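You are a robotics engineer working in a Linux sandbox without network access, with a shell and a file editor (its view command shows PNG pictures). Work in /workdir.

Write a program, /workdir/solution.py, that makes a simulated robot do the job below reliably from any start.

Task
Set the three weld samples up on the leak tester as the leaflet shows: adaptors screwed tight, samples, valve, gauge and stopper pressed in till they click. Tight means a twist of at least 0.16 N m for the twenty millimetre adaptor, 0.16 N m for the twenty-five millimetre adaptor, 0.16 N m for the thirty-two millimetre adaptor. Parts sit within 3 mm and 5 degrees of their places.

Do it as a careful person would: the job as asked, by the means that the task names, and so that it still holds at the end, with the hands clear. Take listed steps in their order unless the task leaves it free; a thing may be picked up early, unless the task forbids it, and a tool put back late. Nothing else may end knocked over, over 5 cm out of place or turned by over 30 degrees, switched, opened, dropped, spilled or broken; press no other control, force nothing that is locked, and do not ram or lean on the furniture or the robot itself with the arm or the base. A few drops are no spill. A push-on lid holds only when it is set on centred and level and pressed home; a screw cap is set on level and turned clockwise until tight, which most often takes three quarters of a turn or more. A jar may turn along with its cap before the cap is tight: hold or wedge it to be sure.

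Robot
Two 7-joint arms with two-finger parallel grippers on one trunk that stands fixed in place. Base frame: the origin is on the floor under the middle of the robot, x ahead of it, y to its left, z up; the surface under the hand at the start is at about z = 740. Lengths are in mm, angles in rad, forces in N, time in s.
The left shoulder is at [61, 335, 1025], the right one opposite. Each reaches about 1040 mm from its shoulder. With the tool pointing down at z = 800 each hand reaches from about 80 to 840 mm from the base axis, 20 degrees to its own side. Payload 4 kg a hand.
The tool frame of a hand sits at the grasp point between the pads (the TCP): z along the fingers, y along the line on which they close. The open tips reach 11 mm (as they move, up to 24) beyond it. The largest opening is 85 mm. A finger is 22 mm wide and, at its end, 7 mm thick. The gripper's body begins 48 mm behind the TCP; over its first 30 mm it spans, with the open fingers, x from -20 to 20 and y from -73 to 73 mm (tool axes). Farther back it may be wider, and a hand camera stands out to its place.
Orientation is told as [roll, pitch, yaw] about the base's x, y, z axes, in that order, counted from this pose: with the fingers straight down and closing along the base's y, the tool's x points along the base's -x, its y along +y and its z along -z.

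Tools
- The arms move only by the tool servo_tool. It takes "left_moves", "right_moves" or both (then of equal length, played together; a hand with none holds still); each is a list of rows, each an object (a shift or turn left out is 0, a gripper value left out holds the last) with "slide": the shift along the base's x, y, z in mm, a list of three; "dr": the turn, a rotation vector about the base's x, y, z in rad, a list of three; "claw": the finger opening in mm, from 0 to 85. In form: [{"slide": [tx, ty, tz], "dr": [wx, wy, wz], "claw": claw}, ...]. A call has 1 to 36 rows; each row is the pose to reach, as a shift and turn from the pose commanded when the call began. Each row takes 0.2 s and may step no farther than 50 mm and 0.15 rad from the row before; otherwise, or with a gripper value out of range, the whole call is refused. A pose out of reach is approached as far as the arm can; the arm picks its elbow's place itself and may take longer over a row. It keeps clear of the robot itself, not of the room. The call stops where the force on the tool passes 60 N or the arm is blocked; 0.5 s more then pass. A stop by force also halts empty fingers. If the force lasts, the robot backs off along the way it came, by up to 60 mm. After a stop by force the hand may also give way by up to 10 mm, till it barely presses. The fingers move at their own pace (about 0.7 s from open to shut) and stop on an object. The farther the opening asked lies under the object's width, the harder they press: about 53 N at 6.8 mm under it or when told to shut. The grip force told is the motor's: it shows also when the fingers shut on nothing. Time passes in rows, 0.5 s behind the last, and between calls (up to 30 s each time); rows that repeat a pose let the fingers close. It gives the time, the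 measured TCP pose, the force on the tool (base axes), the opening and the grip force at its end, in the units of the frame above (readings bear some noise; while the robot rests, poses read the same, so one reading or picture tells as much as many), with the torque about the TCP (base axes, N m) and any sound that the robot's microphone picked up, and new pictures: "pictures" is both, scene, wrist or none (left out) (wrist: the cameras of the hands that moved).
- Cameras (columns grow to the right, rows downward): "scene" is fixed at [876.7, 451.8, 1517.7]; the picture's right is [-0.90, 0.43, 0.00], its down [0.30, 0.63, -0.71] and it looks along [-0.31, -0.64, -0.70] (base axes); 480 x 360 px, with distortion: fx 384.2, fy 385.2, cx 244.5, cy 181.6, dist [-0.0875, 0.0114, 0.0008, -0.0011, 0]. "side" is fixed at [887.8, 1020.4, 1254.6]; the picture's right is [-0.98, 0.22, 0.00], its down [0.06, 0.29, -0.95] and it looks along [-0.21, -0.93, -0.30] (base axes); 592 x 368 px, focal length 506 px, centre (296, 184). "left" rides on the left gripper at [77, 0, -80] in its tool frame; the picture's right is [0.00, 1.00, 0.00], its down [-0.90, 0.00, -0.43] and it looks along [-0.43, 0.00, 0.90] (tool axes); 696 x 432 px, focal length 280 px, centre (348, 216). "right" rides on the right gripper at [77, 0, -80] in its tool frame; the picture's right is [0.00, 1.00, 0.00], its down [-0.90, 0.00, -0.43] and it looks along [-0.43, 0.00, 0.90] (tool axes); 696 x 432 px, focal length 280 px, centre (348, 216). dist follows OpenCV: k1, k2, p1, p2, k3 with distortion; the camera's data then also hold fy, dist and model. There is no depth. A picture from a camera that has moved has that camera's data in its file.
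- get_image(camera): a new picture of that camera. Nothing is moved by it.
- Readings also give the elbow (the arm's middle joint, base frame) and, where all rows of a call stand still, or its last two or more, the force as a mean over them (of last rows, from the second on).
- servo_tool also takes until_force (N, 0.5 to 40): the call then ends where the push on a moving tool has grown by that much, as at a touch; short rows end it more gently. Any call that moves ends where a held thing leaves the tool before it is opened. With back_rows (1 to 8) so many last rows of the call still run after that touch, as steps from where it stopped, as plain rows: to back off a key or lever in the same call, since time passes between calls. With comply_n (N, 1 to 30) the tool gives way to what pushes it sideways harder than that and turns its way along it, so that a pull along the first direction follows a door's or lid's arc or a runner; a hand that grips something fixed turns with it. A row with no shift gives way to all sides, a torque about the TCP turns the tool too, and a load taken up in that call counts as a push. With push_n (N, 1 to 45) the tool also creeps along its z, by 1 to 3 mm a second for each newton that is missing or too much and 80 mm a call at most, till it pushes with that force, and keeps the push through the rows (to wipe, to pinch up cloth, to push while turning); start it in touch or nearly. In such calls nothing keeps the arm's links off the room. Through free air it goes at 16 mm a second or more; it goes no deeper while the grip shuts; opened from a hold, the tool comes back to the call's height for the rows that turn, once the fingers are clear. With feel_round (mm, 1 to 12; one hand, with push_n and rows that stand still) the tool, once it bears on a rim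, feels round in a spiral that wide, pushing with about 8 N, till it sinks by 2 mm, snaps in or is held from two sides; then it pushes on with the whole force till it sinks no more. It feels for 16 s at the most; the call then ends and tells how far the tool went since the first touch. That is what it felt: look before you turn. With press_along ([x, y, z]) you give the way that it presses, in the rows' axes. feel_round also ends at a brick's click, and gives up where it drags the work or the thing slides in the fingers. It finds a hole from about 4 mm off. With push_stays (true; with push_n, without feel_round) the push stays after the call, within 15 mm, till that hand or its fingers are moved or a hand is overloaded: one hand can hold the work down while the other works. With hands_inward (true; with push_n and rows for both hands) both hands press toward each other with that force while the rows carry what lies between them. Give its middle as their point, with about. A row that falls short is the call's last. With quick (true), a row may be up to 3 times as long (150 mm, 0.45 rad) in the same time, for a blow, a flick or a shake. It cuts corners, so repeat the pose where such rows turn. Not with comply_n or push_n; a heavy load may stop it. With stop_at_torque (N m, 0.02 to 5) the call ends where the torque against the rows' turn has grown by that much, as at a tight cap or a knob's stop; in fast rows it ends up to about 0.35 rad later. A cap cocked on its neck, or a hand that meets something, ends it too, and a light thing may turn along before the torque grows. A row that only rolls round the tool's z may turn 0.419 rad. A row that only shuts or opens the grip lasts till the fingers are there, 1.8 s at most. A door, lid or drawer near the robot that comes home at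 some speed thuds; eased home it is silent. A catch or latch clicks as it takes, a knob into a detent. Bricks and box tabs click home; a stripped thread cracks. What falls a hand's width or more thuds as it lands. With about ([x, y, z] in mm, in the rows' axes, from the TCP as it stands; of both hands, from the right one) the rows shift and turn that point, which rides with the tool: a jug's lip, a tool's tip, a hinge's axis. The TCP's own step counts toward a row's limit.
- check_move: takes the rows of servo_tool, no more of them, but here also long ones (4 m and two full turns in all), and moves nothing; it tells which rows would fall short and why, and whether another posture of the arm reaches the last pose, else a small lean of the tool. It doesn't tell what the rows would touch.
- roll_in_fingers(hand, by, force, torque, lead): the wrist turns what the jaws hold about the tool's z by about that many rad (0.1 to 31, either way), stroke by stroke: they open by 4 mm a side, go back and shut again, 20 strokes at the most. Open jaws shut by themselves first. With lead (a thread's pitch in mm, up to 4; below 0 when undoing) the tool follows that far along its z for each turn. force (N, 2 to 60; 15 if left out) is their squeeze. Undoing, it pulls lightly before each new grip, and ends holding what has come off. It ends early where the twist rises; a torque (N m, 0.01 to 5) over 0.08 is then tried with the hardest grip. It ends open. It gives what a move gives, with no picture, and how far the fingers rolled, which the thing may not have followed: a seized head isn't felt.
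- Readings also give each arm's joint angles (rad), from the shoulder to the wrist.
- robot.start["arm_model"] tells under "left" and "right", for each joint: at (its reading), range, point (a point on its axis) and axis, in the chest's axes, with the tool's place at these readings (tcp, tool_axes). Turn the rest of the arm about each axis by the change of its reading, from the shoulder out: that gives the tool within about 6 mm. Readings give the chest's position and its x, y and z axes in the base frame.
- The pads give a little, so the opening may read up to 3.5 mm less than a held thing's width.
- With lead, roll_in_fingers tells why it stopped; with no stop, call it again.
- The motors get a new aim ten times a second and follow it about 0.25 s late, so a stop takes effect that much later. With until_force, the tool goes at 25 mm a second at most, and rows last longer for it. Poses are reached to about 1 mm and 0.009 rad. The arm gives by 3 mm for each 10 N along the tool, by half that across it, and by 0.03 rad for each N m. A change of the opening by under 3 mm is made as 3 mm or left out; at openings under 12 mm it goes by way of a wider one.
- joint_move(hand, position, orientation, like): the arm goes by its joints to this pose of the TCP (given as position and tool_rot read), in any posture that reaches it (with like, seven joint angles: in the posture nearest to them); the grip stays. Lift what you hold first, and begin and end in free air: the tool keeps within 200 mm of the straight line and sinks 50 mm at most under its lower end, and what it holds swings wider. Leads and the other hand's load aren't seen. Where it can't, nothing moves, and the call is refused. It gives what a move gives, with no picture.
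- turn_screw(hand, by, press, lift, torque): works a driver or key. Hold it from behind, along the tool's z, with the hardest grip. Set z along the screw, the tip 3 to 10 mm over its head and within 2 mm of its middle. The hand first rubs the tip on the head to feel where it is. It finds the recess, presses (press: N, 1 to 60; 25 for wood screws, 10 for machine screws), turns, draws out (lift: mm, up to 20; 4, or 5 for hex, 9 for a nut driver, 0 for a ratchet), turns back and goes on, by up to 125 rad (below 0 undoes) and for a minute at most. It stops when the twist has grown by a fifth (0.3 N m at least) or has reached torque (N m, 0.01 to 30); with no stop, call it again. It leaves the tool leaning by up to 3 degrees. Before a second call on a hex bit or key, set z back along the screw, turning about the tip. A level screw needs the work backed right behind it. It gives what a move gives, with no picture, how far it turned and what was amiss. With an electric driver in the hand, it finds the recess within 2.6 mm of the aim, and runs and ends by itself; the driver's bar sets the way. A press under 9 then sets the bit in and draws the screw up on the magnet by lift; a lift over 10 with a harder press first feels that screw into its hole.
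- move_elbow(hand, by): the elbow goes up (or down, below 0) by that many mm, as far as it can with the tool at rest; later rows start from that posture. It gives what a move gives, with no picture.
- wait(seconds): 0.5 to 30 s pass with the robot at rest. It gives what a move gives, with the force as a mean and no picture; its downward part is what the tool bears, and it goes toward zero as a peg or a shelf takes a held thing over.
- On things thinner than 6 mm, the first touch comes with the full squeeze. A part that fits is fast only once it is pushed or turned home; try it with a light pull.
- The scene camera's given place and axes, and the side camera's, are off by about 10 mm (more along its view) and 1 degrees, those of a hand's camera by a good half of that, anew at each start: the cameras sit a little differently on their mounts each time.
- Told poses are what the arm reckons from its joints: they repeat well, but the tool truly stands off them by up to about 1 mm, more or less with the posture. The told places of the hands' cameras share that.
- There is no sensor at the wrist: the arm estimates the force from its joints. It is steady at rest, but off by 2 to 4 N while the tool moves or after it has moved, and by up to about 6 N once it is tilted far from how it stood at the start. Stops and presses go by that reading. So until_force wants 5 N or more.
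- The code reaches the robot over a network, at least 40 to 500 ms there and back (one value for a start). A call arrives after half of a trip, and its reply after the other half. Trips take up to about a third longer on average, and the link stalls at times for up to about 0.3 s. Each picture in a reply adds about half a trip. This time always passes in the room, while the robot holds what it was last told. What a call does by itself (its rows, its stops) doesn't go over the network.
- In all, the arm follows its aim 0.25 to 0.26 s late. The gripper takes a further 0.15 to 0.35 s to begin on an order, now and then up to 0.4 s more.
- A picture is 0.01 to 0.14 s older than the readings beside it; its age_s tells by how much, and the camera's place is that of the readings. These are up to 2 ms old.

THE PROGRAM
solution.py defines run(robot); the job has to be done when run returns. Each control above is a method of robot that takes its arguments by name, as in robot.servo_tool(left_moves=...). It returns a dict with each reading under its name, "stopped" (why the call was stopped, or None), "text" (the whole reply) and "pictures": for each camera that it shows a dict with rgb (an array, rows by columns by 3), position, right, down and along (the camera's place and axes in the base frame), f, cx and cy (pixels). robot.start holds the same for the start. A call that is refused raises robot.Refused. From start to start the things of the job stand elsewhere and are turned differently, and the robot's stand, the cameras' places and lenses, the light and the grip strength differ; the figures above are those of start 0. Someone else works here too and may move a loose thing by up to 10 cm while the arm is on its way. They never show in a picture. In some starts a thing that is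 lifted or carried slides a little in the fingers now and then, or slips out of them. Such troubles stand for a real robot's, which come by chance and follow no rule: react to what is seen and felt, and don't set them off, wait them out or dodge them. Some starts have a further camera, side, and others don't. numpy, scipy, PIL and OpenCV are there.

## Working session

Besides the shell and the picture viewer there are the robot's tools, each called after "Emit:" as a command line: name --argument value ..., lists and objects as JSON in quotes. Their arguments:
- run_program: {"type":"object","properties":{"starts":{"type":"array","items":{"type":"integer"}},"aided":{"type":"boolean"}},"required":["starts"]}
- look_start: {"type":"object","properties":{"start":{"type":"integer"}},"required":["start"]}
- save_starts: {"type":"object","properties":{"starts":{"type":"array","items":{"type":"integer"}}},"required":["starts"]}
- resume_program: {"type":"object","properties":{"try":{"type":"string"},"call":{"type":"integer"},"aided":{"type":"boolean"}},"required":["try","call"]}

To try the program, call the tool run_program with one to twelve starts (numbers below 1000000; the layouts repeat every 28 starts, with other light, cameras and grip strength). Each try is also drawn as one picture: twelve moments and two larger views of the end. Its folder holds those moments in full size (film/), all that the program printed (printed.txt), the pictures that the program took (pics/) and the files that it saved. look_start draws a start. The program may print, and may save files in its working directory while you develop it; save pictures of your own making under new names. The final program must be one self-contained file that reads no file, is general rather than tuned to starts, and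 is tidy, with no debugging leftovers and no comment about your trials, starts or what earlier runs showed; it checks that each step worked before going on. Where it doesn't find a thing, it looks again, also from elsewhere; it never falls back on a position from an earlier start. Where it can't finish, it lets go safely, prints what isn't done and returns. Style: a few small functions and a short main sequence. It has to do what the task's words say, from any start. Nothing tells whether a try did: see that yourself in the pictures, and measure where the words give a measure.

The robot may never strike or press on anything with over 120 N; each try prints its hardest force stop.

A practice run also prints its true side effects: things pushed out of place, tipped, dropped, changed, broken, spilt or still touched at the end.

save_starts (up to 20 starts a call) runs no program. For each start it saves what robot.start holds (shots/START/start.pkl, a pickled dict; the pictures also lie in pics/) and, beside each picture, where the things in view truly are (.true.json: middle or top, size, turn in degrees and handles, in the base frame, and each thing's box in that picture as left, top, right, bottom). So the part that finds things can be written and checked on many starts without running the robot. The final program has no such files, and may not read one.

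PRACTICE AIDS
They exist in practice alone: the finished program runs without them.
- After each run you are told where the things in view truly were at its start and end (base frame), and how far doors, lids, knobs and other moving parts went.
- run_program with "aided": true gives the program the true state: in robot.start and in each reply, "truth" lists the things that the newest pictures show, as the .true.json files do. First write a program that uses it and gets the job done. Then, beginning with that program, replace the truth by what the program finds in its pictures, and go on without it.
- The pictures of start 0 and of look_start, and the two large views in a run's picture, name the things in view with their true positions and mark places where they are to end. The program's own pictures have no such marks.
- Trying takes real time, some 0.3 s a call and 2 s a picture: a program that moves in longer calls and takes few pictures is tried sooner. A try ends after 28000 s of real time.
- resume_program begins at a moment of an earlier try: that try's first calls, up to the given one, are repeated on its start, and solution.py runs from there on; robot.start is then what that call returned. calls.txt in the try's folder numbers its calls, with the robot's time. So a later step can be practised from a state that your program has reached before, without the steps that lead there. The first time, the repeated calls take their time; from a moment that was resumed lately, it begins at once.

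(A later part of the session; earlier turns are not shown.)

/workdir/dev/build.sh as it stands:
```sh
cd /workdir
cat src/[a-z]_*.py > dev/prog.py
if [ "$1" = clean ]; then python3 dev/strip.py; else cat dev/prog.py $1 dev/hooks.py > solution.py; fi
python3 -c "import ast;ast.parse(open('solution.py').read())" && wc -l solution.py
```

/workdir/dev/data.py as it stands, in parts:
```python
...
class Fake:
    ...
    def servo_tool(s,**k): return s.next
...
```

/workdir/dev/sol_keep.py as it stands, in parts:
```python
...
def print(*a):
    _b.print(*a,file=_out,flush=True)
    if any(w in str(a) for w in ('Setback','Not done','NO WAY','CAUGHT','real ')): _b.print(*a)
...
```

View /workdir/runs/034_start3016/film.png

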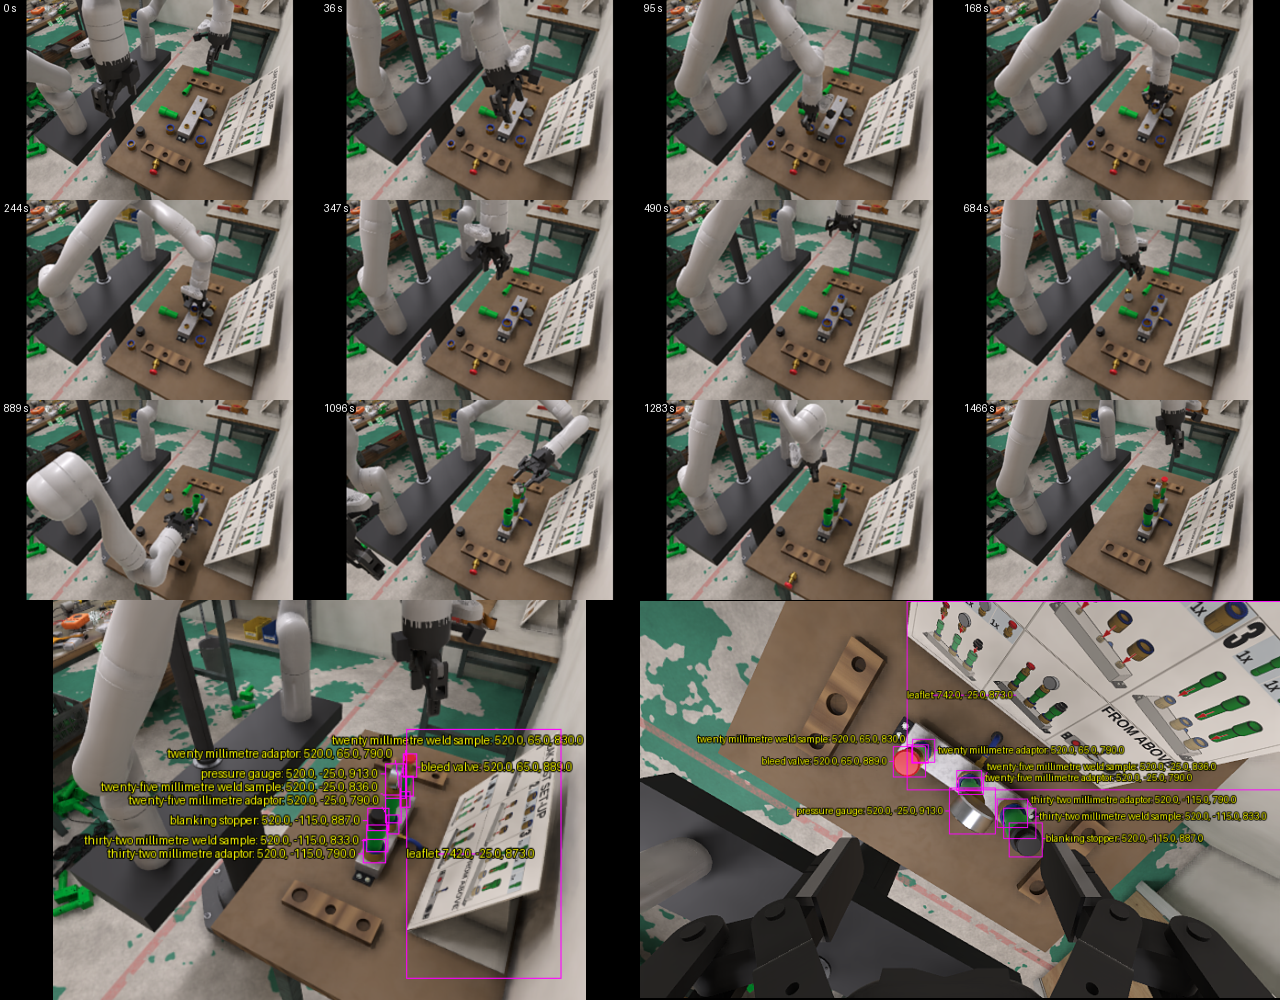

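Emit:
run_program --starts '[3001,3003,3005,3007,3009,3011,3013,3015,3017,3019,3021,3023]'

```text
start 3001: the program ran to its end; ended at 1644 s after 526 calls; force stops 0; side effects: none; picture: runs/035_start3001/film.png
truly, at the start (base frame, mm): twenty millimetre adaptor middle [603.0, 233.0, 756.0], turned -75.0 degrees; twenty millimetre weld sample middle [535.0, 152.0, 754.0], turned -17.0 degrees; bleed valve middle [344.0, -100.0, 755.0], turned 150.0 degrees; twenty-five millimetre adaptor middle [411.0, 27.0, 756.0], turned -109.0 degrees; twenty-five millimetre weld sample middle [477.0, 86.0, 756.0], turned -12.0 degrees; pressure gauge middle [551.0, 39.0, 755.0], turned 144.0 degrees; thirty-two millimetre adaptor middle [493.0, -70.0, 756.0], turned -139.0 degrees; thirty-two millimetre weld sample middle [948.0, 120.0, 759.0], turned 24.0 degrees; blanking stopper middle [510.0, -246.0, 760.0], turned 56.0 degrees; leaflet middle [752.0, -111.0, 873.0], turned -129.0 degrees
truly, at the end (base frame, mm): twenty millimetre adaptor middle [697.0, 102.0, 790.0], turned -15.0 degrees; twenty millimetre weld sample middle [697.0, 102.0, 830.0], turned 97.0 degrees; bleed valve middle [697.0, 103.0, 890.0], turned 78.0 degrees; twenty-five millimetre adaptor middle [633.0, 39.0, 790.0], turned 4.0 degrees; twenty-five millimetre weld sample middle [633.0, 39.0, 836.0], turned 77.0 degrees; pressure gauge middle [633.0, 39.0, 913.0], turned -135.0 degrees; thirty-two millimetre adaptor middle [569.0, -25.0, 790.0], turned -150.0 degrees; thirty-two millimetre weld sample middle [569.0, -25.0, 833.0], turned -168.0 degrees; blanking stopper middle [569.0, -25.0, 887.0], turned -65.0 degrees; leaflet middle [752.0, -111.0,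 873.0], turned -129.0 degrees
Setback at 308 s: the 20 mm adaptor isn't where it was

start 3003: the program ran to its end; ended at 1481 s after 536 calls; force stops 0; side effects: none; picture: runs/035_start3003/film.png
truly, at the start (base frame, mm): twenty millimetre adaptor middle [425.0, -231.0, 756.0], turned 73.0 degrees; twenty millimetre weld sample middle [970.0, 79.0, 754.0], turned 52.0 degrees; bleed valve middle [575.0, -167.0, 755.0], turned 174.0 degrees; twenty-five millimetre adaptor middle [637.0, 152.0, 756.0], turned -156.0 degrees; twenty-five millimetre weld sample middle [569.0, 22.0, 756.0], turned -149.0 degrees; pressure gauge middle [539.0, 115.0, 755.0], turned 12.0 degrees; thirty-two millimetre adaptor middle [507.0, -5.0, 756.0], turned -4.0 degrees; thirty-two millimetre weld sample middle [691.0, 263.0, 759.0], turned 102.0 degrees; blanking stopper middle [417.0, -17.0, 760.0], turned -140.0 degrees; leaflet middle [795.0, -169.0, 873.0], turned -132.0 degrees
truly, at the end (base frame, mm): twenty millimetre adaptor middle [732.0, 67.0, 790.0], turned -3.0 degrees; twenty millimetre weld sample middle [732.0, 67.0, 830.0], turned 92.0 degrees; bleed valve middle [732.0, 67.0, 890.0], turned 149.0 degrees; twenty-five millimetre adaptor middle [668.0, 3.0, 790.0], turned -151.0 degrees; twenty-five millimetre weld sample middle [668.0, 3.0, 836.0], turned -176.0 degrees; pressure gauge middle [668.0, 3.0, 913.0], turned -136.0 degrees; thirty-two millimetre adaptor middle [605.0, -60.0, 790.0], turned 72.0 degrees; thirty-two millimetre weld sample middle [605.0, -60.0, 833.0], turned -163.0 degrees; blanking stopper middle [605.0, -60.0, 887.0], turned -18.0 degrees; leaflet middle [795.0, -169.0, 873.0], turned -132.0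 degrees
Setback at 1014 s: the gauge doesn't go in
Setback at 1114 s: the gauge doesn't go in

start 3005: the program ran to its end; ended at 1255 s after 451 calls; force stops 0; side effects: none; picture: runs/035_start3005/film.png
truly, at the start (base frame, mm): twenty millimetre adaptor middle [272.0, 525.0, 756.0], turned 14.0 degrees; twenty millimetre weld sample middle [469.0, 402.0, 782.0], turned 93.0 degrees; bleed valve middle [240.0, 263.0, 755.0], turned 18.0 degrees; twenty-five millimetre adaptor middle [480.0, 272.0, 756.0], turned 174.0 degrees; twenty-five millimetre weld sample middle [277.0, 445.0, 756.0], turned 148.0 degrees; pressure gauge middle [323.0, 247.0, 755.0], turned 64.0 degrees; thirty-two millimetre adaptor middle [404.0, 758.0, 756.0], turned 166.0 degrees; thirty-two millimetre weld sample middle [276.0, 745.0, 759.0], turned -62.0 degrees; blanking stopper middle [242.0, 320.0, 760.0], turned -84.0 degrees; leaflet middle [620.0, 431.0, 873.0], turned -90.0 degrees
truly, at the end (base frame, mm): twenty millimetre adaptor middle [420.0, 515.0, 790.0], turned -119.0 degrees; twenty millimetre weld sample middle [420.0, 515.0, 830.0], turned -173.0 degrees; bleed valve middle [420.0, 515.0, 889.0], turned 121.0 degrees; twenty-five millimetre adaptor middle [420.0, 425.0, 790.0], turned 9.0 degrees; twenty-five millimetre weld sample middle [420.0, 425.0, 836.0], turned -85.0 degrees; pressure gauge middle [420.0, 425.0, 913.0], turned -89.0 degrees; thirty-two millimetre adaptor middle [420.0, 335.0, 790.0], turned 75.0 degrees; thirty-two millimetre weld sample middle [420.0, 335.0, 833.0], turned -45.0 degrees; blanking stopper middle [420.0, 335.0, 887.0], turned -158.0 degrees; leaflet middle [620.0, 431.0, 873.0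], turned -90.0 degrees
Setback at 236 s: the 32 mm adaptor isn't where it was

start 3007: the program ran to its end; ended at 1231 s after 452 calls; force stops 0; side effects: none; picture: runs/035_start3007/film.png
truly, at the start (base frame, mm): twenty millimetre adaptor middle [601.0, 135.0, 756.0], turned -32.0 degrees; twenty millimetre weld sample middle [738.0, 139.0, 758.0], turned 139.0 degrees; bleed valve middle [380.0, -142.0, 755.0], turned 45.0 degrees; twenty-five millimetre adaptor middle [940.0, 113.0, 756.0], turned 28.0 degrees; twenty-five millimetre weld sample middle [610.0, 266.0, 756.0], turned 11.0 degrees; pressure gauge middle [490.0, 38.0, 755.0], turned 126.0 degrees; thirty-two millimetre adaptor middle [504.0, 145.0, 756.0], turned 137.0 degrees; thirty-two millimetre weld sample middle [711.0, 47.0, 759.0], turned 49.0 degrees; blanking stopper middle [522.0, -251.0, 760.0], turned 29.0 degrees; leaflet middle [774.0, -104.0, 873.0], turned -133.0 degrees
truly, at the end (base frame, mm): twenty millimetre adaptor middle [697.0, 103.0, 790.0], turned 90.0 degrees; twenty millimetre weld sample middle [697.0, 103.0, 830.0], turned -63.0 degrees; bleed valve middle [697.0, 103.0, 889.0], turned 105.0 degrees; twenty-five millimetre adaptor middle [633.0, 39.0, 790.0], turned 162.0 degrees; twenty-five millimetre weld sample middle [633.0, 39.0, 836.0], turned -124.0 degrees; pressure gauge middle [633.0, 39.0, 913.0], turned -135.0 degrees; thirty-two millimetre adaptor middle [569.0, -25.0, 790.0], turned -159.0 degrees; thirty-two millimetre weld sample middle [569.0, -25.0, 833.0], turned 146.0 degrees; blanking stopper middle [569.0, -25.0, 887.0], turned -62.0 degrees; leaflet middle [774.0, -104.0, 873.0], turned -133.0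 degrees

start 3009: the program ran to its end; ended at 1041 s after 369 calls; force stops 0; side effects: none; picture: runs/035_start3009/film.png
truly, at the start (base frame, mm): twenty millimetre adaptor middle [352.0, -244.0, 756.0], turned 168.0 degrees; twenty millimetre weld sample middle [425.0, 130.0, 754.0], turned 170.0 degrees; bleed valve middle [420.0, 33.0, 755.0], turned 123.0 degrees; twenty-five millimetre adaptor middle [347.0, -15.0, 756.0], turned 53.0 degrees; twenty-five millimetre weld sample middle [585.0, 232.0, 756.0], turned 37.0 degrees; pressure gauge middle [552.0, -81.0, 756.0], turned -69.0 degrees; thirty-two millimetre adaptor middle [445.0, -97.0, 756.0], turned 66.0 degrees; thirty-two millimetre weld sample middle [392.0, 221.0, 759.0], turned 164.0 degrees; blanking stopper middle [645.0, -249.0, 760.0], turned 15.0 degrees; leaflet middle [742.0, 75.0, 873.0], turned -90.0 degrees
truly, at the end (base frame, mm): twenty millimetre adaptor middle [520.0, 165.0, 790.0], turned -114.0 degrees; twenty millimetre weld sample middle [520.0, 165.0, 830.0], turned 135.0 degrees; bleed valve middle [520.0, 165.0, 889.0], turned 88.0 degrees; twenty-five millimetre adaptor middle [520.0, 75.0, 790.0], turned 56.0 degrees; twenty-five millimetre weld sample middle [520.0, 75.0, 836.0], turned 83.0 degrees; pressure gauge middle [520.0, 75.0, 913.0], turned -90.0 degrees; thirty-two millimetre adaptor middle [520.0, -15.0, 790.0], turned -156.0 degrees; thirty-two millimetre weld sample middle [520.0, -15.0, 833.0], turned -120.0 degrees; blanking stopper middle [520.0, -15.0, 887.0], turned 59.0 degrees; leaflet middle [742.0, 75.0, 873.0], turned -90.0 degrees

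start 3011: the program ran to its end; ended at 1081 s after 376 calls; force stops 0; side effects: none; picture: runs/035_start3011/film.png
truly, at the start (base frame, mm): twenty millimetre adaptor middle [425.0, -105.0, 756.0], turned 133.0 degrees; twenty millimetre weld sample middle [427.0, 63.0, 754.0], turned -43.0 degrees; bleed valve middle [346.0, -81.0, 755.0], turned 22.0 degrees; twenty-five millimetre adaptor middle [347.0, 23.0, 756.0], turned 113.0 degrees; twenty-five millimetre weld sample middle [712.0, 235.0, 756.0], turned 172.0 degrees; pressure gauge middle [578.0, -142.0, 755.0], turned 146.0 degrees; thirty-two millimetre adaptor middle [387.0, -191.0, 756.0], turned 63.0 degrees; thirty-two millimetre weld sample middle [600.0, 78.0, 760.0], turned 17.0 degrees; blanking stopper middle [491.0, -197.0, 760.0], turned -80.0 degrees; leaflet middle [742.0, -25.0, 873.0], turned -90.0 degrees
truly, at the end (base frame, mm): twenty millimetre adaptor middle [520.0, 65.0, 790.0], turned 45.0 degrees; twenty millimetre weld sample middle [520.0, 65.0, 830.0], turned 100.0 degrees; bleed valve middle [520.0, 65.0, 889.0], turned 105.0 degrees; twenty-five millimetre adaptor middle [520.0, -25.0, 790.0], turned -12.0 degrees; twenty-five millimetre weld sample middle [520.0, -25.0, 836.0], turned 63.0 degrees; pressure gauge middle [520.0, -25.0, 913.0], turned -90.0 degrees; thirty-two millimetre adaptor middle [520.0, -115.0, 790.0], turned -43.0 degrees; thirty-two millimetre weld sample middle [520.0, -115.0, 833.0], turned -125.0 degrees; blanking stopper middle [520.0, -115.0, 887.0], turned -59.0 degrees; leaflet middle [742.0, -25.0, 873.0], turned -90.0 degrees

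start 3013: the program ran to its end; ended at 1517 s after 530 calls; force stops 0; side effects: none; picture: runs/035_start3013/film.png
truly, at the start (base frame, mm): twenty millimetre adaptor middle [301.0, 579.0, 756.0], turned -14.0 degrees; twenty millimetre weld sample middle [399.0, 694.0, 755.0], turned 110.0 degrees; bleed valve middle [266.0, 232.0, 755.0], turned 88.0 degrees; twenty-five millimetre adaptor middle [256.0, 852.0, 756.0], turned 63.0 degrees; twenty-five millimetre weld sample middle [544.0, 857.0, 756.0], turned 53.0 degrees; pressure gauge middle [357.0, 477.0, 755.0], turned 144.0 degrees; thirty-two millimetre adaptor middle [329.0, 377.0, 756.0], turned -82.0 degrees; thirty-two millimetre weld sample middle [472.0, 576.0, 759.0], turned -163.0 degrees; blanking stopper middle [419.0, 198.0, 760.0], turned -26.0 degrees; leaflet middle [635.0, 560.0, 873.0], turned -86.0 degrees
truly, at the end (base frame, mm): twenty millimetre adaptor middle [420.0, 615.0, 790.0], turned 177.0 degrees; twenty millimetre weld sample middle [420.0, 615.0, 830.0], turned 162.0 degrees; bleed valve middle [420.0, 615.0, 889.0], turned 138.0 degrees; twenty-five millimetre adaptor middle [420.0, 525.0, 790.0], turned 93.0 degrees; twenty-five millimetre weld sample middle [420.0, 525.0, 836.0], turned 123.0 degrees; pressure gauge middle [420.0, 525.0, 913.0], turned -90.0 degrees; thirty-two millimetre adaptor middle [420.0, 435.0, 790.0], turned 0.0 degrees; thirty-two millimetre weld sample middle [420.0, 435.0, 833.0], turned 78.0 degrees; blanking stopper middle [420.0, 435.0, 887.0], turned 125.0 degrees; leaflet middle [635.0, 560.0, 873.0], turned -86.0 degrees
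Setback at 59 s: the 25 mm adaptor isn't where it was
Setback at 873 s: the 20 mm sample doesn't go in
Setback at 947 s: the left hand fell short: stopped in row 4 (left hand): the held thing left the tool; the commanded pose is now the measured one

start 3015: the program ran to its end; ended at 1334 s after 456 calls; force stops 0; side effects: none; picture: runs/035_start3015/film.png
truly, at the start (base frame, mm): twenty millimetre adaptor middle [456.0, 457.0, 756.0], turned -155.0 degrees; twenty millimetre weld sample middle [550.0, 566.0, 757.0], turned -129.0 degrees; bleed valve middle [666.0, 121.0, 755.0], turned 162.0 degrees; twenty-five millimetre adaptor middle [522.0, 456.0, 756.0], turned -97.0 degrees; twenty-five millimetre weld sample middle [725.0, 660.0, 756.0], turned -17.0 degrees; pressure gauge middle [533.0, 231.0, 755.0], turned -100.0 degrees; thirty-two millimetre adaptor middle [464.0, 354.0, 756.0], turned 91.0 degrees; thirty-two millimetre weld sample middle [474.0, 585.0, 759.0], turned 132.0 degrees; blanking stopper middle [588.0, 103.0, 760.0], turned -151.0 degrees
truly, at the end (base frame, mm): twenty millimetre adaptor middle [570.0, 515.0, 790.0], turned -139.0 degrees; twenty millimetre weld sample middle [570.0, 515.0, 830.0], turned -14.0 degrees; bleed valve middle [570.0, 515.0, 890.0], turned -172.0 degrees; twenty-five millimetre adaptor middle [570.0, 425.0, 790.0], turned 153.0 degrees; twenty-five millimetre weld sample middle [570.0, 425.0, 836.0], turned 160.0 degrees; pressure gauge middle [570.0, 425.0, 913.0], turned -90.0 degrees; thirty-two millimetre adaptor middle [570.0, 335.0, 790.0], turned 156.0 degrees; thirty-two millimetre weld sample middle [570.0, 335.0, 833.0], turned -132.0 degrees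; blanking stopper middle [570.0, 335.0, 887.0], turned 83.0 degrees; leaflet middle [774.0, 389.0, 873.0], turned -92.0 degrees
Setback at 275 s: the fingers met something on their way to the 20 mm adaptor
Setback at 1081 s: the valve isn't where it was

start 3017: the program ran to its end; ended at 1185 s after 426 calls; force stops 0; side effects: none; picture: runs/035_start3017/film.png
truly, at the start (base frame, mm): twenty millimetre adaptor middle [277.0, 574.0, 756.0], turned -87.0 degrees; twenty millimetre weld sample middle [253.0, 382.0, 754.0], turned 110.0 degrees; bleed valve middle [508.0, 228.0, 755.0], turned -10.0 degrees; twenty-five millimetre adaptor middle [345.0, 419.0, 756.0], turned -44.0 degrees; twenty-five millimetre weld sample middle [415.0, 614.0, 756.0], turned 111.0 degrees; pressure gauge middle [369.0, 254.0, 756.0], turned -18.0 degrees; thirty-two millimetre adaptor middle [551.0, 752.0, 756.0], turned -83.0 degrees; thirty-two millimetre weld sample middle [347.0, 546.0, 760.0], turned 161.0 degrees; blanking stopper middle [277.0, 274.0, 760.0], turned 168.0 degrees; leaflet middle [626.0, 398.0, 873.0], turned -87.0 degrees
truly, at the end (base frame, mm): twenty millimetre adaptor middle [420.0, 515.0, 790.0], turned -78.0 degrees; twenty millimetre weld sample middle [420.0, 515.0, 830.0], turned 65.0 degrees; bleed valve middle [420.0, 515.0, 889.0], turned 124.0 degrees; twenty-five millimetre adaptor middle [420.0, 425.0, 790.0], turned -60.0 degrees; twenty-five millimetre weld sample middle [420.0, 425.0, 836.0], turned 94.0 degrees; pressure gauge middle [420.0, 425.0, 913.0], turned -90.0 degrees; thirty-two millimetre adaptor middle [420.0, 335.0, 790.0], turned -56.0 degrees; thirty-two millimetre weld sample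 middle [420.0, 335.0, 833.0], turned -107.0 degrees; blanking stopper middle [420.0, 335.0, 887.0], turned 73.0 degrees; leaflet middle [626.0, 398.0, 873.0], turned -87.0 degrees
Setback at 598 s: the left hand fell short: stopped in row 5 (left hand): the held thing left the tool; the commanded pose is now the measured one

start 3019: the program ran to its end; ended at 1937 s after 604 calls; force stops 0; side effects: none; picture: runs/035_start3019/film.png
truly, at the start (base frame, mm): twenty millimetre adaptor middle [409.0, 84.0, 756.0], turned 177.0 degrees; twenty millimetre weld sample middle [572.0, 139.0, 754.0], turned 105.0 degrees; bleed valve middle [428.0, -170.0, 755.0], turned -39.0 degrees; twenty-five millimetre adaptor middle [792.0, 337.0, 756.0], turned -166.0 degrees; twenty-five millimetre weld sample middle [701.0, 172.0, 756.0], turned 121.0 degrees; pressure gauge middle [526.0, -263.0, 755.0], turned -60.0 degrees; thirty-two millimetre adaptor middle [646.0, -69.0, 756.0], turned -149.0 degrees; thirty-two millimetre weld sample middle [813.0, 136.0, 759.0], turned 49.0 degrees; blanking stopper middle [467.0, -11.0, 760.0], turned 90.0 degrees; leaflet middle [790.0, -118.0, 873.0], turned -135.0 degrees
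truly, at the end (base frame, mm): twenty millimetre adaptor middle [697.0, 102.0, 790.0], turned -119.0 degrees; twenty millimetre weld sample middle [572.0, 139.0, 754.0], turned 105.0 degrees; bleed valve middle [428.0, -170.0, 755.0], turned -39.0 degrees; twenty-five millimetre adaptor middle [633.0, 39.0, 790.0], turned 132.0 degrees; twenty-five millimetre weld sample middle [701.0, 172.0, 756.0], turned 121.0 degrees; pressure gauge middle [526.0, -263.0, 755.0], turned -60.0 degrees; thirty-two millimetre adaptor middle [648.0, -73.0, 763.0], turned 51.0 degrees; thirty-two millimetre weld sample middle [813.0, 136.0, 759.0], turned 49.0 degrees; blanking stopper middle [467.0, -11.0, 760.0], turned 90.0 degrees
Setback at 224 s: the 32 mm adaptor doesn't go in
Setback at 850 s: the 32 mm adaptor isn't where it was
Setback at 924 s: the fingers don't hold the 32 mm adaptor
Setback at 1002 s: the fingers don't hold the 32 mm adaptor
Setback at 1077 s: the fingers don't hold the 32 mm adaptor
Setback at 1602 s: found no way to take the 32 mm adaptor
Setback at 1661 s: found no way to take the 32 mm adaptor
Setback at 1713 s: found no way to take the 32 mm adaptor
Setback at 1767 s: found no way to take the 32 mm adaptor
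Setback at 1816 s: found no way to take the 32 mm adaptor
Setback at 1870 s: found no way to take the 32 mm adaptor
Setback at 1919 s: found no way to take the 32 mm adaptor
Not done: 32 mm sample, 25 mm sample, 20 mm sample, 32 mm adaptor, valve, gauge, stopper

start 3021: the program ran to its end; ended at 970 s after 371 calls; force stops 0; side effects: none; picture: runs/035_start3021/film.png
truly, at the start (base frame, mm): twenty millimetre adaptor middle [537.0, -215.0, 756.0], turned 86.0 degrees; twenty millimetre weld sample middle [622.0, 245.0, 753.0], turned 135.0 degrees; bleed valve middle [398.0, -123.0, 755.0], turned 58.0 degrees; twenty-five millimetre adaptor middle [536.0, 158.0, 756.0], turned 123.0 degrees; twenty-five millimetre weld sample middle [712.0, 330.0, 756.0], turned 101.0 degrees; pressure gauge middle [486.0, 100.0, 755.0], turned -130.0 degrees; thirty-two millimetre adaptor middle [795.0, 100.0, 756.0], turned -167.0 degrees; thirty-two millimetre weld sample middle [784.0, 215.0, 759.0], turned 22.0 degrees; blanking stopper middle [677.0, -17.0, 760.0], turned 156.0 degrees
truly, at the end (base frame, mm): twenty millimetre adaptor middle [732.0, 138.0, 790.0], turned 114.0 degrees; twenty millimetre weld sample middle [732.0, 138.0, 830.0], turned 93.0 degrees; bleed valve middle [732.0, 137.0, 890.0], turned 105.0 degrees; twenty-five millimetre adaptor middle [668.0, 74.0, 790.0], turned 168.0 degrees; twenty-five millimetre weld sample middle [668.0, 74.0, 836.0], turned 91.0 degrees; pressure gauge middle [668.0, 74.0, 913.0], turned -135.0 degrees; thirty-two millimetre adaptor middle [605.0, 10.0, 790.0], turned -146.0 degrees; thirty-two millimetre weld sample middle [605.0, 10.0, 833.0], turned 160.0 degrees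; blanking stopper middle [605.0, 10.0, 887.0], turned 176.0 degrees; leaflet middle [852.0, -59.0, 873.0], turned -133.0 degrees

start 3023: the program ran to its end; ended at 1132 s after 417 calls; force stops 0; side effects: none; picture: runs/035_start3023/film.png
truly, at the start (base frame, mm): twenty millimetre adaptor middle [332.0, 260.0, 756.0], turned 78.0 degrees; twenty millimetre weld sample middle [637.0, 666.0, 754.0], turned 9.0 degrees; bleed valve middle [321.0, 427.0, 755.0], turned 69.0 degrees; twenty-five millimetre adaptor middle [520.0, 410.0, 756.0], turned -43.0 degrees; twenty-five millimetre weld sample middle [330.0, 743.0, 755.0], turned 161.0 degrees; pressure gauge middle [634.0, 98.0, 755.0], turned -146.0 degrees; thirty-two millimetre adaptor middle [545.0, 498.0, 756.0], turned -6.0 degrees; thirty-two millimetre weld sample middle [361.0, 526.0, 760.0], turned 44.0 degrees; blanking stopper middle [542.0, 305.0, 760.0], turned -11.0 degrees; leaflet middle [692.0, 375.0, 873.0], turned -90.0 degrees
truly, at the end (base frame, mm): twenty millimetre adaptor middle [470.0, 465.0, 790.0], turned 31.0 degrees; twenty millimetre weld sample middle [470.0, 465.0, 830.0], turned 119.0 degrees; bleed valve middle [470.0, 465.0, 889.0], turned 150.0 degrees; twenty-five millimetre adaptor middle [470.0, 375.0, 790.0], turned -136.0 degrees; twenty-five millimetre weld sample middle [470.0, 375.0, 836.0], turned 131.0 degrees; pressure gauge middle [470.0, 375.0, 913.0], turned -90.0 degrees; thirty-two millimetre adaptor middle [470.0, 285.0, 790.0], turned 40.0 degrees; thirty-two millimetre weld sample middle [470.0, 285.0, 833.0], turned -132.0 degrees; blanking stopper middle [470.0, 285.0, 887.0], turned 43.0 degrees; leaflet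 middle [692.0, 375.0, 873.0], turned -90.0 degrees
Setback at 80 s: the 32 mm adaptor isn't where it was
```

View /workdir/runs/035_start3019/film.png

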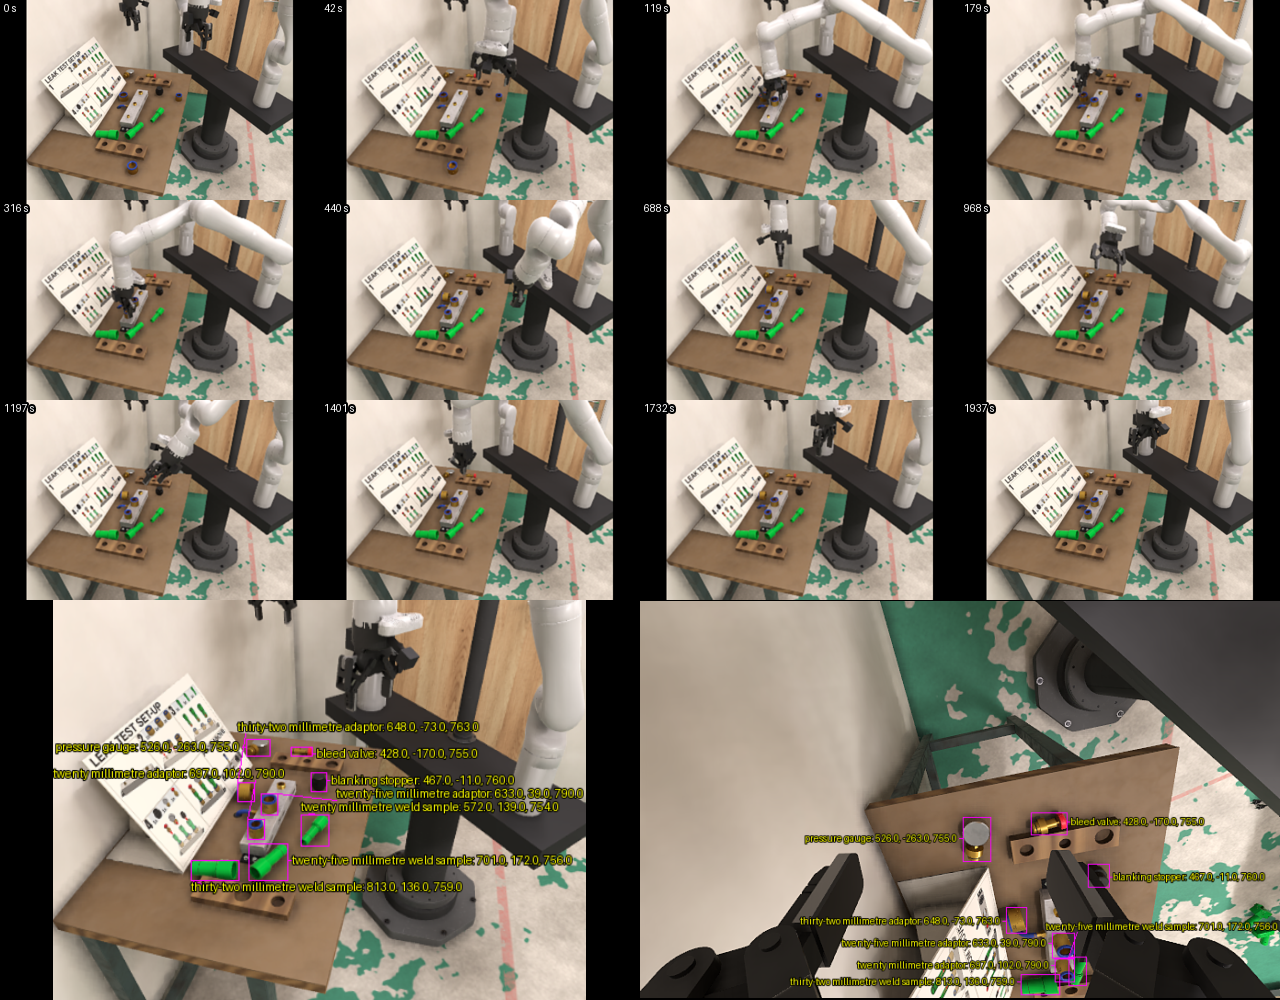

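```bash
cd /workdir/runs/035_start3019; sed -n 55,125p calls.txt | tr '\n' ';'; echo; ls pics | grep png | tr '\n' ' ' | cut -c1-1500; cat ../../dev/mont.py; cat ../../dev/resume_lib.py ../../dev/x.py ../../dev/xb.sh
```

```text
55 184.3 s servo_tool;56 188.8 s servo_tool;57 193.3 s servo_tool;58 194.8 s servo_tool;59 196.2 s servo_tool;60 213.5 s servo_tool;61 214.6 s servo_tool;62 219.1 s servo_tool;63 223.0 s servo_tool;64 224.3 s servo_tool;65 225.6 s servo_tool;66 227.7 s servo_tool;67 230.8 s servo_tool;68 234.0 s servo_tool;69 234.9 s servo_tool;70 238.0 s servo_tool;71 240.7 s servo_tool;72 241.6 s servo_tool;73 245.9 s servo_tool;74 249.8 s servo_tool;75 253.7 s servo_tool;76 254.6 s servo_tool;77 259.3 s servo_tool;78 263.8 s servo_tool;79 264.7 s servo_tool;80 269.0 s servo_tool;81 269.9 s servo_tool;82 273.4 s servo_tool;83 274.3 s servo_tool;84 295.0 s servo_tool;85 295.9 s servo_tool;86 297.0 s servo_tool;87 299.1 s servo_tool;88 300.4 s servo_tool;89 301.9 s servo_tool;90 306.2 s servo_tool;91 308.0 s servo_tool;92 309.4 s servo_tool;93 316.1 s servo_tool;94 318.2 s servo_tool;95 326.1 s servo_tool;96 327.4 s servo_tool;97 335.3 s servo_tool;98 336.6 s servo_tool;99 344.5 s servo_tool;100 346.1 s servo_tool;101 354.1 s servo_tool;102 355.2 s servo_tool;103 363.2 s servo_tool;104 364.5 s servo_tool;105 372.8 s servo_tool;106 373.7 s servo_tool;107 375.0 s servo_tool;108 377.1 s servo_tool;109 380.2 s servo_tool;110 385.5 s servo_tool;111 388.8 s servo_tool;112 389.7 s servo_tool;113 390.9 s servo_tool;114 393.1 s servo_tool;115 394.0 s servo_tool;116 395.4 s servo_tool;117 396.9 s servo_tool;118 397.8 s servo_tool;119 399.6 s servo_tool;120 402.9 s servo_tool;121 407.5 s servo_tool;122 411.0 s servo_tool;123 411.9 s servo_tool;124 415.0 s servo_tool;125 415.9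 s servo_tool;
000_left.png 000_right.png 000_scene.png 000_side.png 008_left.png 011_left.png 013_left.png 016_left.png 019_left.png 025_left.png 029_left.png 072_left.png 092_left.png 096_left.png 101_left.png 104_left.png 107_left.png 109_left.png 112_left.png 143_left.png 155_left.png 158_left.png 161_left.png 163_left.png 165_left.png 169_left.png 173_left.png 183_left.png 187_left.png 189_left.png 192_left.png 194_left.png 196_left.png 199_left.png 211_left.png 213_left.png 216_left.png 218_left.png 220_left.png 223_left.png 227_left.png 237_left.png 240_left.png 242_left.png 246_left.png 248_left.png 250_left.png 254_left.png 264_left.png 266_left.png 271_left.png 274_left.png 276_left.png 278_left.png 282_left.png 292_left.png 294_left.png 297_left.png 302_left.png 304_left.png 307_left.png 309_left.png 314_left.png 317_left.png 321_left.png 324_left.png 326_left.png 328_left.png 331_left.png 341_left.png 344_left.png 346_left.png 348_left.png 352_left.png 355_left.png 357_left.png 365_left.png 367_left.png 370_left.png 373_left.png 375_left.png 379_left.png 382_left.png 392_left.png 394_left.png 396_left.png 399_left.png 403_left.png 408_left.png 411_left.png 421_left.png 423_left.png 425_left.png 429_left.png 431_left.png 435_left.png 438_left.png 449_left.png 451_left.png 454_left.png 457_left.png 461_left.png 465_left.png 468_left.png 478_left.png 480_left.png 482_left.png 485_left.png 487_left.png 490_left.png 494_left.png 504_left.png 506_left.png 508_left.png 510_left.png 513
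import cv2, numpy as np, sys
def mont(files, out, cols, scale=1.0, label=True):
    ims=[]
    for f in files:
        im=cv2.imread(f) if isinstance(f,str) else f.copy()
        if im is None: continue
        if scale!=1: im=cv2.resize(im,None,fx=scale,fy=scale,interpolation=cv2.INTER_CUBIC if scale>1 else cv2.INTER_AREA)
        if label and isinstance(f,str): cv2.putText(im,f[-32:],(3,14),0,0.45,(0,255,255),1)
        ims.append(im)
    h=max(i.shape[0] for i in ims); w=max(i.shape[1] for i in ims)
    rows=(len(ims)+cols-1)//cols
    M=np.zeros((rows*h,cols*w,3),np.uint8)
    for k,i in enumerate(ims):
        M[k//cols*h:k//cols*h+i.shape[0],k%cols*w:k%cols*w+i.shape[1]]=i
    cv2.imwrite(out,M)
if __name__=='__main__':
    mont(sys.argv[4:],sys.argv[1],int(sys.argv[2]),float(sys.argv[3]))

import pickle
KEYS='s32 s25 s20 a32 a25 a20 val gau sto'.split()
NAMES=dict(zip(KEYS,['thirty-two millimetre weld sample','twenty-five millimetre weld sample','twenty millimetre weld sample','thirty-two millimetre adaptor','twenty-five millimetre adaptor','twenty millimetre adaptor','bleed valve','pressure gauge','blanking stopper']))
def resumed(robot,runs):
    global guess_bench, View
    for run in runs:
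        f=open(f'/workdir/runs/{run}/log.pkl','rb'); L=[]
        while True:
            try: L.append(pickle.load(f))
            except EOFError: break
        now=[r for n,kw,r in L if norm(np.subtract(r['left_position']+r['right_position'],robot.start['left_position']+robot.start['right_position']))<1 and abs(r['t']-robot.start['t'])<30]
        if now: break
    f=open(f'/workdir/runs/{run}/kept.pkl','rb'); K=[]
    while True:
        try: K.append(pickle.load(f))
        except EOFError: break
    k=[k for k in K if k[1]<=now[0]['t']][-1]
    live=robot.start; robot.start=dict(L[0][2],pictures={k:None for k in('scene','left','right')})
    old=guess_bench,View; guess_bench=lambda v:k[5]; View=lambda *a:None
    cell=Cell(robot); guess_bench,View=old
    cell.link.reading=live; cell.leaflet.pose=k[6]
    for p,q in zip(cell.parts,k[7]): p.pose=q
    cell.arm=[a for a in cell.arms if a.side==k[2]][0]; cell.arm.mount.pose=k[8]; cell.parked=cell.other(cell.arm)
    for a in cell.arms: a.calibrated=True
    cell.by=dict(zip(KEYS,cell.parts))
    for p in cell.parts: p.done=bool(p.in_mouth)
    global show
    old_show=show
    def show(tag,arm,goal=None):
        t=[t for t in cell.link.reading.get('truth',[]) if t['name']==NAMES[cell.watch]]
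        old_show(tag+(' <%s tilt %s>'%(t[0]['centre'],t[0].get('tilt')) if t else ''),arm,goal)
    return cell

import pickle
KEYS='s32 s25 s20 a32 a25 a20 val gau sto'.split()
NAMES=dict(zip(KEYS,['thirty-two millimetre weld sample','twenty-five millimetre weld sample','twenty millimetre weld sample','thirty-two millimetre adaptor','twenty-five millimetre adaptor','twenty millimetre adaptor','bleed valve','pressure gauge','blanking stopper']))
def resumed(robot,runs):
    global guess_bench, View
    for run in runs:
        f=open(f'/workdir/runs/{run}/log.pkl','rb'); L=[]
        while True:
            try: L.append(pickle.load(f))
            except EOFError: break
        now=[r for n,kw,r in L if norm(np.subtract(r['left_position']+r['right_position'],robot.start['left_position']+robot.start['right_position']))<1 and abs(r['t']-robot.start['t'])<30]
        if now: break
    f=open(f'/workdir/runs/{run}/kept.pkl','rb'); K=[]
    while True:
        try: K.append(pickle.load(f))
        except EOFError: break
    k=[k for k in K if k[1]<=now[0]['t']][-1]
    live=robot.start; robot.start=dict(L[0][2],pictures={k:None for k in('scene','left','right')})
    old=guess_bench,View; guess_bench=lambda v:k[5]; View=lambda *a:None
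    cell=Cell(robot); guess_bench,View=old
    cell.link.reading=live; cell.leaflet.pose=k[6]
    for p,q in zip(cell.parts,k[7]): p.pose=q
    cell.arm=[a for a in cell.arms if a.side==k[2]][0]; cell.arm.mount.pose=k[8]; cell.parked=cell.other(cell.arm)
    for a in cell.arms: a.calibrated=True
    cell.by=dict(zip(KEYS,cell.parts))
    for p in cell.parts: p.done=bool(p.in_mouth)
    cell.by['a20'].pose=cell.by['a20'].seat; cell.by['a20'].done=True
    global show
    old_show=show
    def show(tag,arm,goal=None):
        t=[t for t in cell.link.reading.get('truth',[]) if t['name']==NAMES[cell.watch]]
        old_show(tag+(' <%s tilt %s>'%(t[0]['centre'],t[0].get('tilt')) if t else ''),arm,goal)
    return cell

def run(robot):
    cell = resumed(robot, ['026_start35', '026_start56', '026_start84'])
    cell.watch = 'a32'
    global screw
    screw = lambda *a: None
    for _ in range(4):
        try:
            if not work_round(cell) or (cell.watch == 'a32' and cell.by['a32'].done):
                return
        except Setback as setback:
            print(f"Setback at {cell.link.reading['t']:.0f} s: {setback}")
            with suppress(Setback):
                let_go(cell)
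    print("Not done")
cd /workdir/dev; sh build.sh >/dev/null; cat prog.py resume_lib.py $1 hooks.py | sed "s/if any(w in str(a) for w in/if True or any(w in str(a) for w in/" > ../solution.py
```

```bash
cd /workdir; cat > solution.py <<'EOF'
def run(robot):
    r = robot.start
    print({k: r[k] for k in ("t", "left_position", "left_tool_rot", "left_force", "left_finger_gap", "stopped") if k in r})
    print(r.get("text", "")[:400])
    r = robot.servo_tool(left_moves=[{}], pictures="both")
    print([t for t in r["truth"] if "thirty-two millimetre adaptor" in t["name"]])
EOF
sed -n 40,66p runs/035_start3019/calls.txt | tr '\n' ';'
```

```text
40 149.2 s servo_tool;41 150.5 s servo_tool;42 158.4 s servo_tool;43 159.8 s servo_tool;44 163.3 s servo_tool;45 164.2 s servo_tool;46 165.2 s servo_tool;47 166.5 s servo_tool;48 168.6 s servo_tool;49 171.7 s servo_tool;50 175.6 s servo_tool;51 178.7 s servo_tool;52 179.6 s servo_tool;53 180.9 s servo_tool;54 183.0 s servo_tool;55 184.3 s servo_tool;56 188.8 s servo_tool;57 193.3 s servo_tool;58 194.8 s servo_tool;59 196.2 s servo_tool;60 213.5 s servo_tool;61 214.6 s servo_tool;62 219.1 s servo_tool;63 223.0 s servo_tool;64 224.3 s servo_tool;65 225.6 s servo_tool;66 227.7 s servo_tool;
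```

Emit:
resume_program --try "035_start3019" --call 56 --aided true

```text
start 3019: the program ran to its end; ended at 190 s after 1 calls; force stops 0; side effects: lt adaptor32 is still touched; picture: runs/036_start3019/film.png
truly, at the start (base frame, mm): twenty millimetre adaptor middle [409.0, 84.0, 756.0], turned 177.0 degrees; twenty millimetre weld sample middle [572.0, 139.0, 754.0], turned 105.0 degrees; bleed valve middle [428.0, -170.0, 755.0], turned -39.0 degrees; twenty-five millimetre adaptor middle [792.0, 337.0, 756.0], turned -166.0 degrees; twenty-five millimetre weld sample middle [701.0, 172.0, 756.0], turned 121.0 degrees; pressure gauge middle [526.0, -263.0, 755.0], turned -60.0 degrees; thirty-two millimetre adaptor middle [646.0, -69.0, 756.0], turned -149.0 degrees; thirty-two millimetre weld sample middle [813.0, 136.0, 759.0], turned 49.0 degrees; blanking stopper middle [467.0, -11.0, 760.0], turned 90.0 degrees; leaflet middle [790.0, -118.0, 873.0], turned -135.0 degrees
truly, at the end (base frame, mm): twenty millimetre adaptor middle [409.0, 84.0, 756.0], turned 177.0 degrees; twenty millimetre weld sample middle [572.0, 139.0, 754.0], turned 105.0 degrees; bleed valve middle [428.0, -170.0, 755.0], turned -39.0 degrees; twenty-five millimetre adaptor middle [633.0, 39.0, 790.0], turned 132.0 degrees; twenty-five millimetre weld sample middle [701.0, 172.0, 756.0], turned 121.0 degrees; pressure gauge middle [526.0, -263.0, 755.0], turned -60.0 degrees; thirty-two millimetre adaptor middle [608.0, -47.0, 821.0], turned 97.0 degrees; thirty-two millimetre weld sample middle [813.0, 136.0, 759.0], turned 49.0 degrees; blanking stopper middle [467.0, -11.0, 760.0], turned 90.0 degrees; leaflet middle [790.0, -118.0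, 873.0], turned -135.0 degrees
{'t': 188.8, 'left_position': [607.9, -47.6, 839.9], 'left_tool_rot': [0.011, 0.072, -2.812], 'left_force': [1.9, 0.8, -3.9], 'left_finger_gap': 45.2, 'stopped': None}
t: 188.8
left_position: [607.9, -47.6, 839.9]
left_tool_rot: [0.011, 0.072, -2.812]
left_force: [1.9, 0.8, -3.9]
left_torque: [-0.18, 0.17, -0.09]
left_finger_gap: 45.2
left_grip_force: 31.7
left_joint angles: [0.742, 1.004, 0.304, 0.92, -0.22, 1.194, -0.834]
left_elbow: [325.8, 94.1, 1249.1]
right_position: [381.2, -400.6, 1074.6]
right_tool_rot: [0.001, -0.004, 0.585]
right_force: [-2.3, 0.0, -1
[{'name': 'thirty-two millimetre adaptor', 'centre': [608.0, -47.0, 821.0], 'size': [46.0, 46.0, 32.0], 'yaw': 97.0, 'tilt': 10, 'foot_top_z': [801.0, 842.0]}]
```

Emit:
resume_program --try "035_start3019" --call 59 --aided true

```text
start 3019: the program ran to its end; ended at 194 s after 1 calls; force stops 0; side effects: none; picture: runs/037_start3019/film.png
truly, at the start (base frame, mm): twenty millimetre adaptor middle [409.0, 84.0, 756.0], turned 177.0 degrees; twenty millimetre weld sample middle [572.0, 139.0, 754.0], turned 105.0 degrees; bleed valve middle [428.0, -170.0, 755.0], turned -39.0 degrees; twenty-five millimetre adaptor middle [792.0, 337.0, 756.0], turned -166.0 degrees; twenty-five millimetre weld sample middle [701.0, 172.0, 756.0], turned 121.0 degrees; pressure gauge middle [526.0, -263.0, 755.0], turned -60.0 degrees; thirty-two millimetre adaptor middle [646.0, -69.0, 756.0], turned -149.0 degrees; thirty-two millimetre weld sample middle [813.0, 136.0, 759.0], turned 49.0 degrees; blanking stopper middle [467.0, -11.0, 760.0], turned 90.0 degrees; leaflet middle [790.0, -118.0, 873.0], turned -135.0 degrees
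truly, at the end (base frame, mm): twenty millimetre adaptor middle [409.0, 84.0, 756.0], turned 177.0 degrees; twenty millimetre weld sample middle [572.0, 139.0, 754.0], turned 105.0 degrees; bleed valve middle [428.0, -170.0, 755.0], turned -39.0 degrees; twenty-five millimetre adaptor middle [633.0, 39.0, 790.0], turned 132.0 degrees; twenty-five millimetre weld sample middle [701.0, 172.0, 756.0], turned 121.0 degrees; pressure gauge middle [526.0, -263.0, 755.0], turned -60.0 degrees; thirty-two millimetre adaptor middle [654.0, -74.0, 756.0], turned -138.0 degrees; thirty-two millimetre weld sample middle [813.0, 136.0, 759.0], turned 49.0 degrees; blanking stopper middle [467.0, -11.0, 760.0], turned 90.0 degrees; leaflet middle [790.0, -118.0, 873.0], turned -135.0 degrees
{'t': 193.2, 'left_position': [605.4, -43.5, 793.0], 'left_tool_rot': [-0.192, -0.045, -2.994], 'left_force': [-0.9, -2.3, 1.1], 'left_finger_gap': 37.7, 'stopped': None}
t: 193.2
left_position: [605.4, -43.5, 793.0]
left_tool_rot: [-0.192, -0.045, -2.994]
left_force: [-0.9, -2.3, 1.1]
left_torque: [0.36, -0.18, -0.1]
left_finger_gap: 37.7
left_grip_force: 0.1
left_joint angles: [0.712, 1.274, 0.332, 0.473, -0.204, 1.58, -0.714]
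left_elbow: [368.8, 71.1, 1146.1]
right_position: [381.1, -400.6, 1074.6]
right_tool_rot: [0.0, -0.004, 0.585]
right_force: [-0.6, 1.4, -2
[{'name': 'thirty-two millimetre adaptor', 'centre': [654.0, -74.0, 756.0], 'size': [46.0, 46.0, 32.0], 'yaw': -138.0, 'tilt': 0, 'foot_top_z': [740.0, 772.0]}]
```

Emit:
resume_program --try "035_start3019" --call 60 --aided true

```text
start 3019: the program ran to its end; ended at 204 s after 1 calls; force stops 0; side effects: lt adaptor32 is still touched; picture: runs/038_start3019/film.png
truly, at the start (base frame, mm): twenty millimetre adaptor middle [409.0, 84.0, 756.0], turned 177.0 degrees; twenty millimetre weld sample middle [572.0, 139.0, 754.0], turned 105.0 degrees; bleed valve middle [428.0, -170.0, 755.0], turned -39.0 degrees; twenty-five millimetre adaptor middle [792.0, 337.0, 756.0], turned -166.0 degrees; twenty-five millimetre weld sample middle [701.0, 172.0, 756.0], turned 121.0 degrees; pressure gauge middle [526.0, -263.0, 755.0], turned -60.0 degrees; thirty-two millimetre adaptor middle [646.0, -69.0, 756.0], turned -149.0 degrees; thirty-two millimetre weld sample middle [813.0, 136.0, 759.0], turned 49.0 degrees; blanking stopper middle [467.0, -11.0, 760.0], turned 90.0 degrees; leaflet middle [790.0, -118.0, 873.0], turned -135.0 degrees
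truly, at the end (base frame, mm): twenty millimetre adaptor middle [409.0, 84.0, 756.0], turned 177.0 degrees; twenty millimetre weld sample middle [572.0, 139.0, 754.0], turned 105.0 degrees; bleed valve middle [428.0, -170.0, 755.0], turned -39.0 degrees; twenty-five millimetre adaptor middle [633.0, 39.0, 790.0], turned 132.0 degrees; twenty-five millimetre weld sample middle [701.0, 172.0, 756.0], turned 121.0 degrees; pressure gauge middle [526.0, -263.0, 755.0], turned -60.0 degrees; thirty-two millimetre adaptor middle [569.0, -25.0, 796.0], turned -29.0 degrees; thirty-two millimetre weld sample middle [813.0, 136.0, 759.0], turned 49.0 degrees; blanking stopper middle [467.0, -11.0, 760.0], turned 90.0 degrees; leaflet middle [790.0, -118.0, 873.0], turned -135.0 degrees
{'t': 203.2, 'left_position': [568.9, -28.4, 813.7], 'left_tool_rot': [0.009, -0.136, 1.302], 'left_force': [1.4, -2.1, -1.6], 'left_finger_gap': 45.2, 'stopped': 'stopped in row 1 (left hand): it sank and bears again, or is held from two sides; the commanded pose is now the measured one'}
t: 203.2
left_position: [568.9, -28.4, 813.7]
left_tool_rot: [0.009, -0.136, 1.302]
left_force: [1.4, -2.1, -1.6]
left_mean force: [0.28, -4.74, 6.35]
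left_torque: [0.03, 0.0, 0.01]
left_finger_gap: 45.2
left_grip_force: 28.0
left_joint angles: [0.623, 1.009, -0.12, 0.995, 0.237, 1.215, 1.056]
left_elbow: [351.9, 127.0, 1249.9]
right_position: [381.1, -400.7, 1074.7]
right_tool_rot: [0.002, -0.003
[{'name': 'thirty-two millimetre adaptor', 'centre': [569.0, -25.0, 796.0], 'size': [46.0, 46.0, 32.0], 'yaw': -29.0, 'tilt': 0, 'foot_top_z': [780.0, 812.0]}]
```

```bash
cd /workdir; cp dev/clean_2.py solution.py; cd runs/035_start3019; ls film; python3 ../../dev/mont.py ../../dev/m.png 2 0.9 pics/072_left.png pics/092_left.png pics/101_left.png pics/112_left.png pics/143_left.png pics/158_left.png; cat pics/072_left.json
```

```text
00_0s.png
01_42s.png
02_119s.png
03_179s.png
04_316s.png
05_440s.png
06_688s.png
07_968s.png
08_1197s.png
09_1401s.png
10_1732s.png
11_1937s.png
{"position": [583.9, -6.6, 890.9], "right": [0.704, 0.7102, 0.0001], "down": [0.5928, -0.5878, 0.5505], "along": [0.3911, -0.3875, -0.8349], "f": 280.2, "cx": 348.0, "cy": 216.0, "age_s": 0.098}
```

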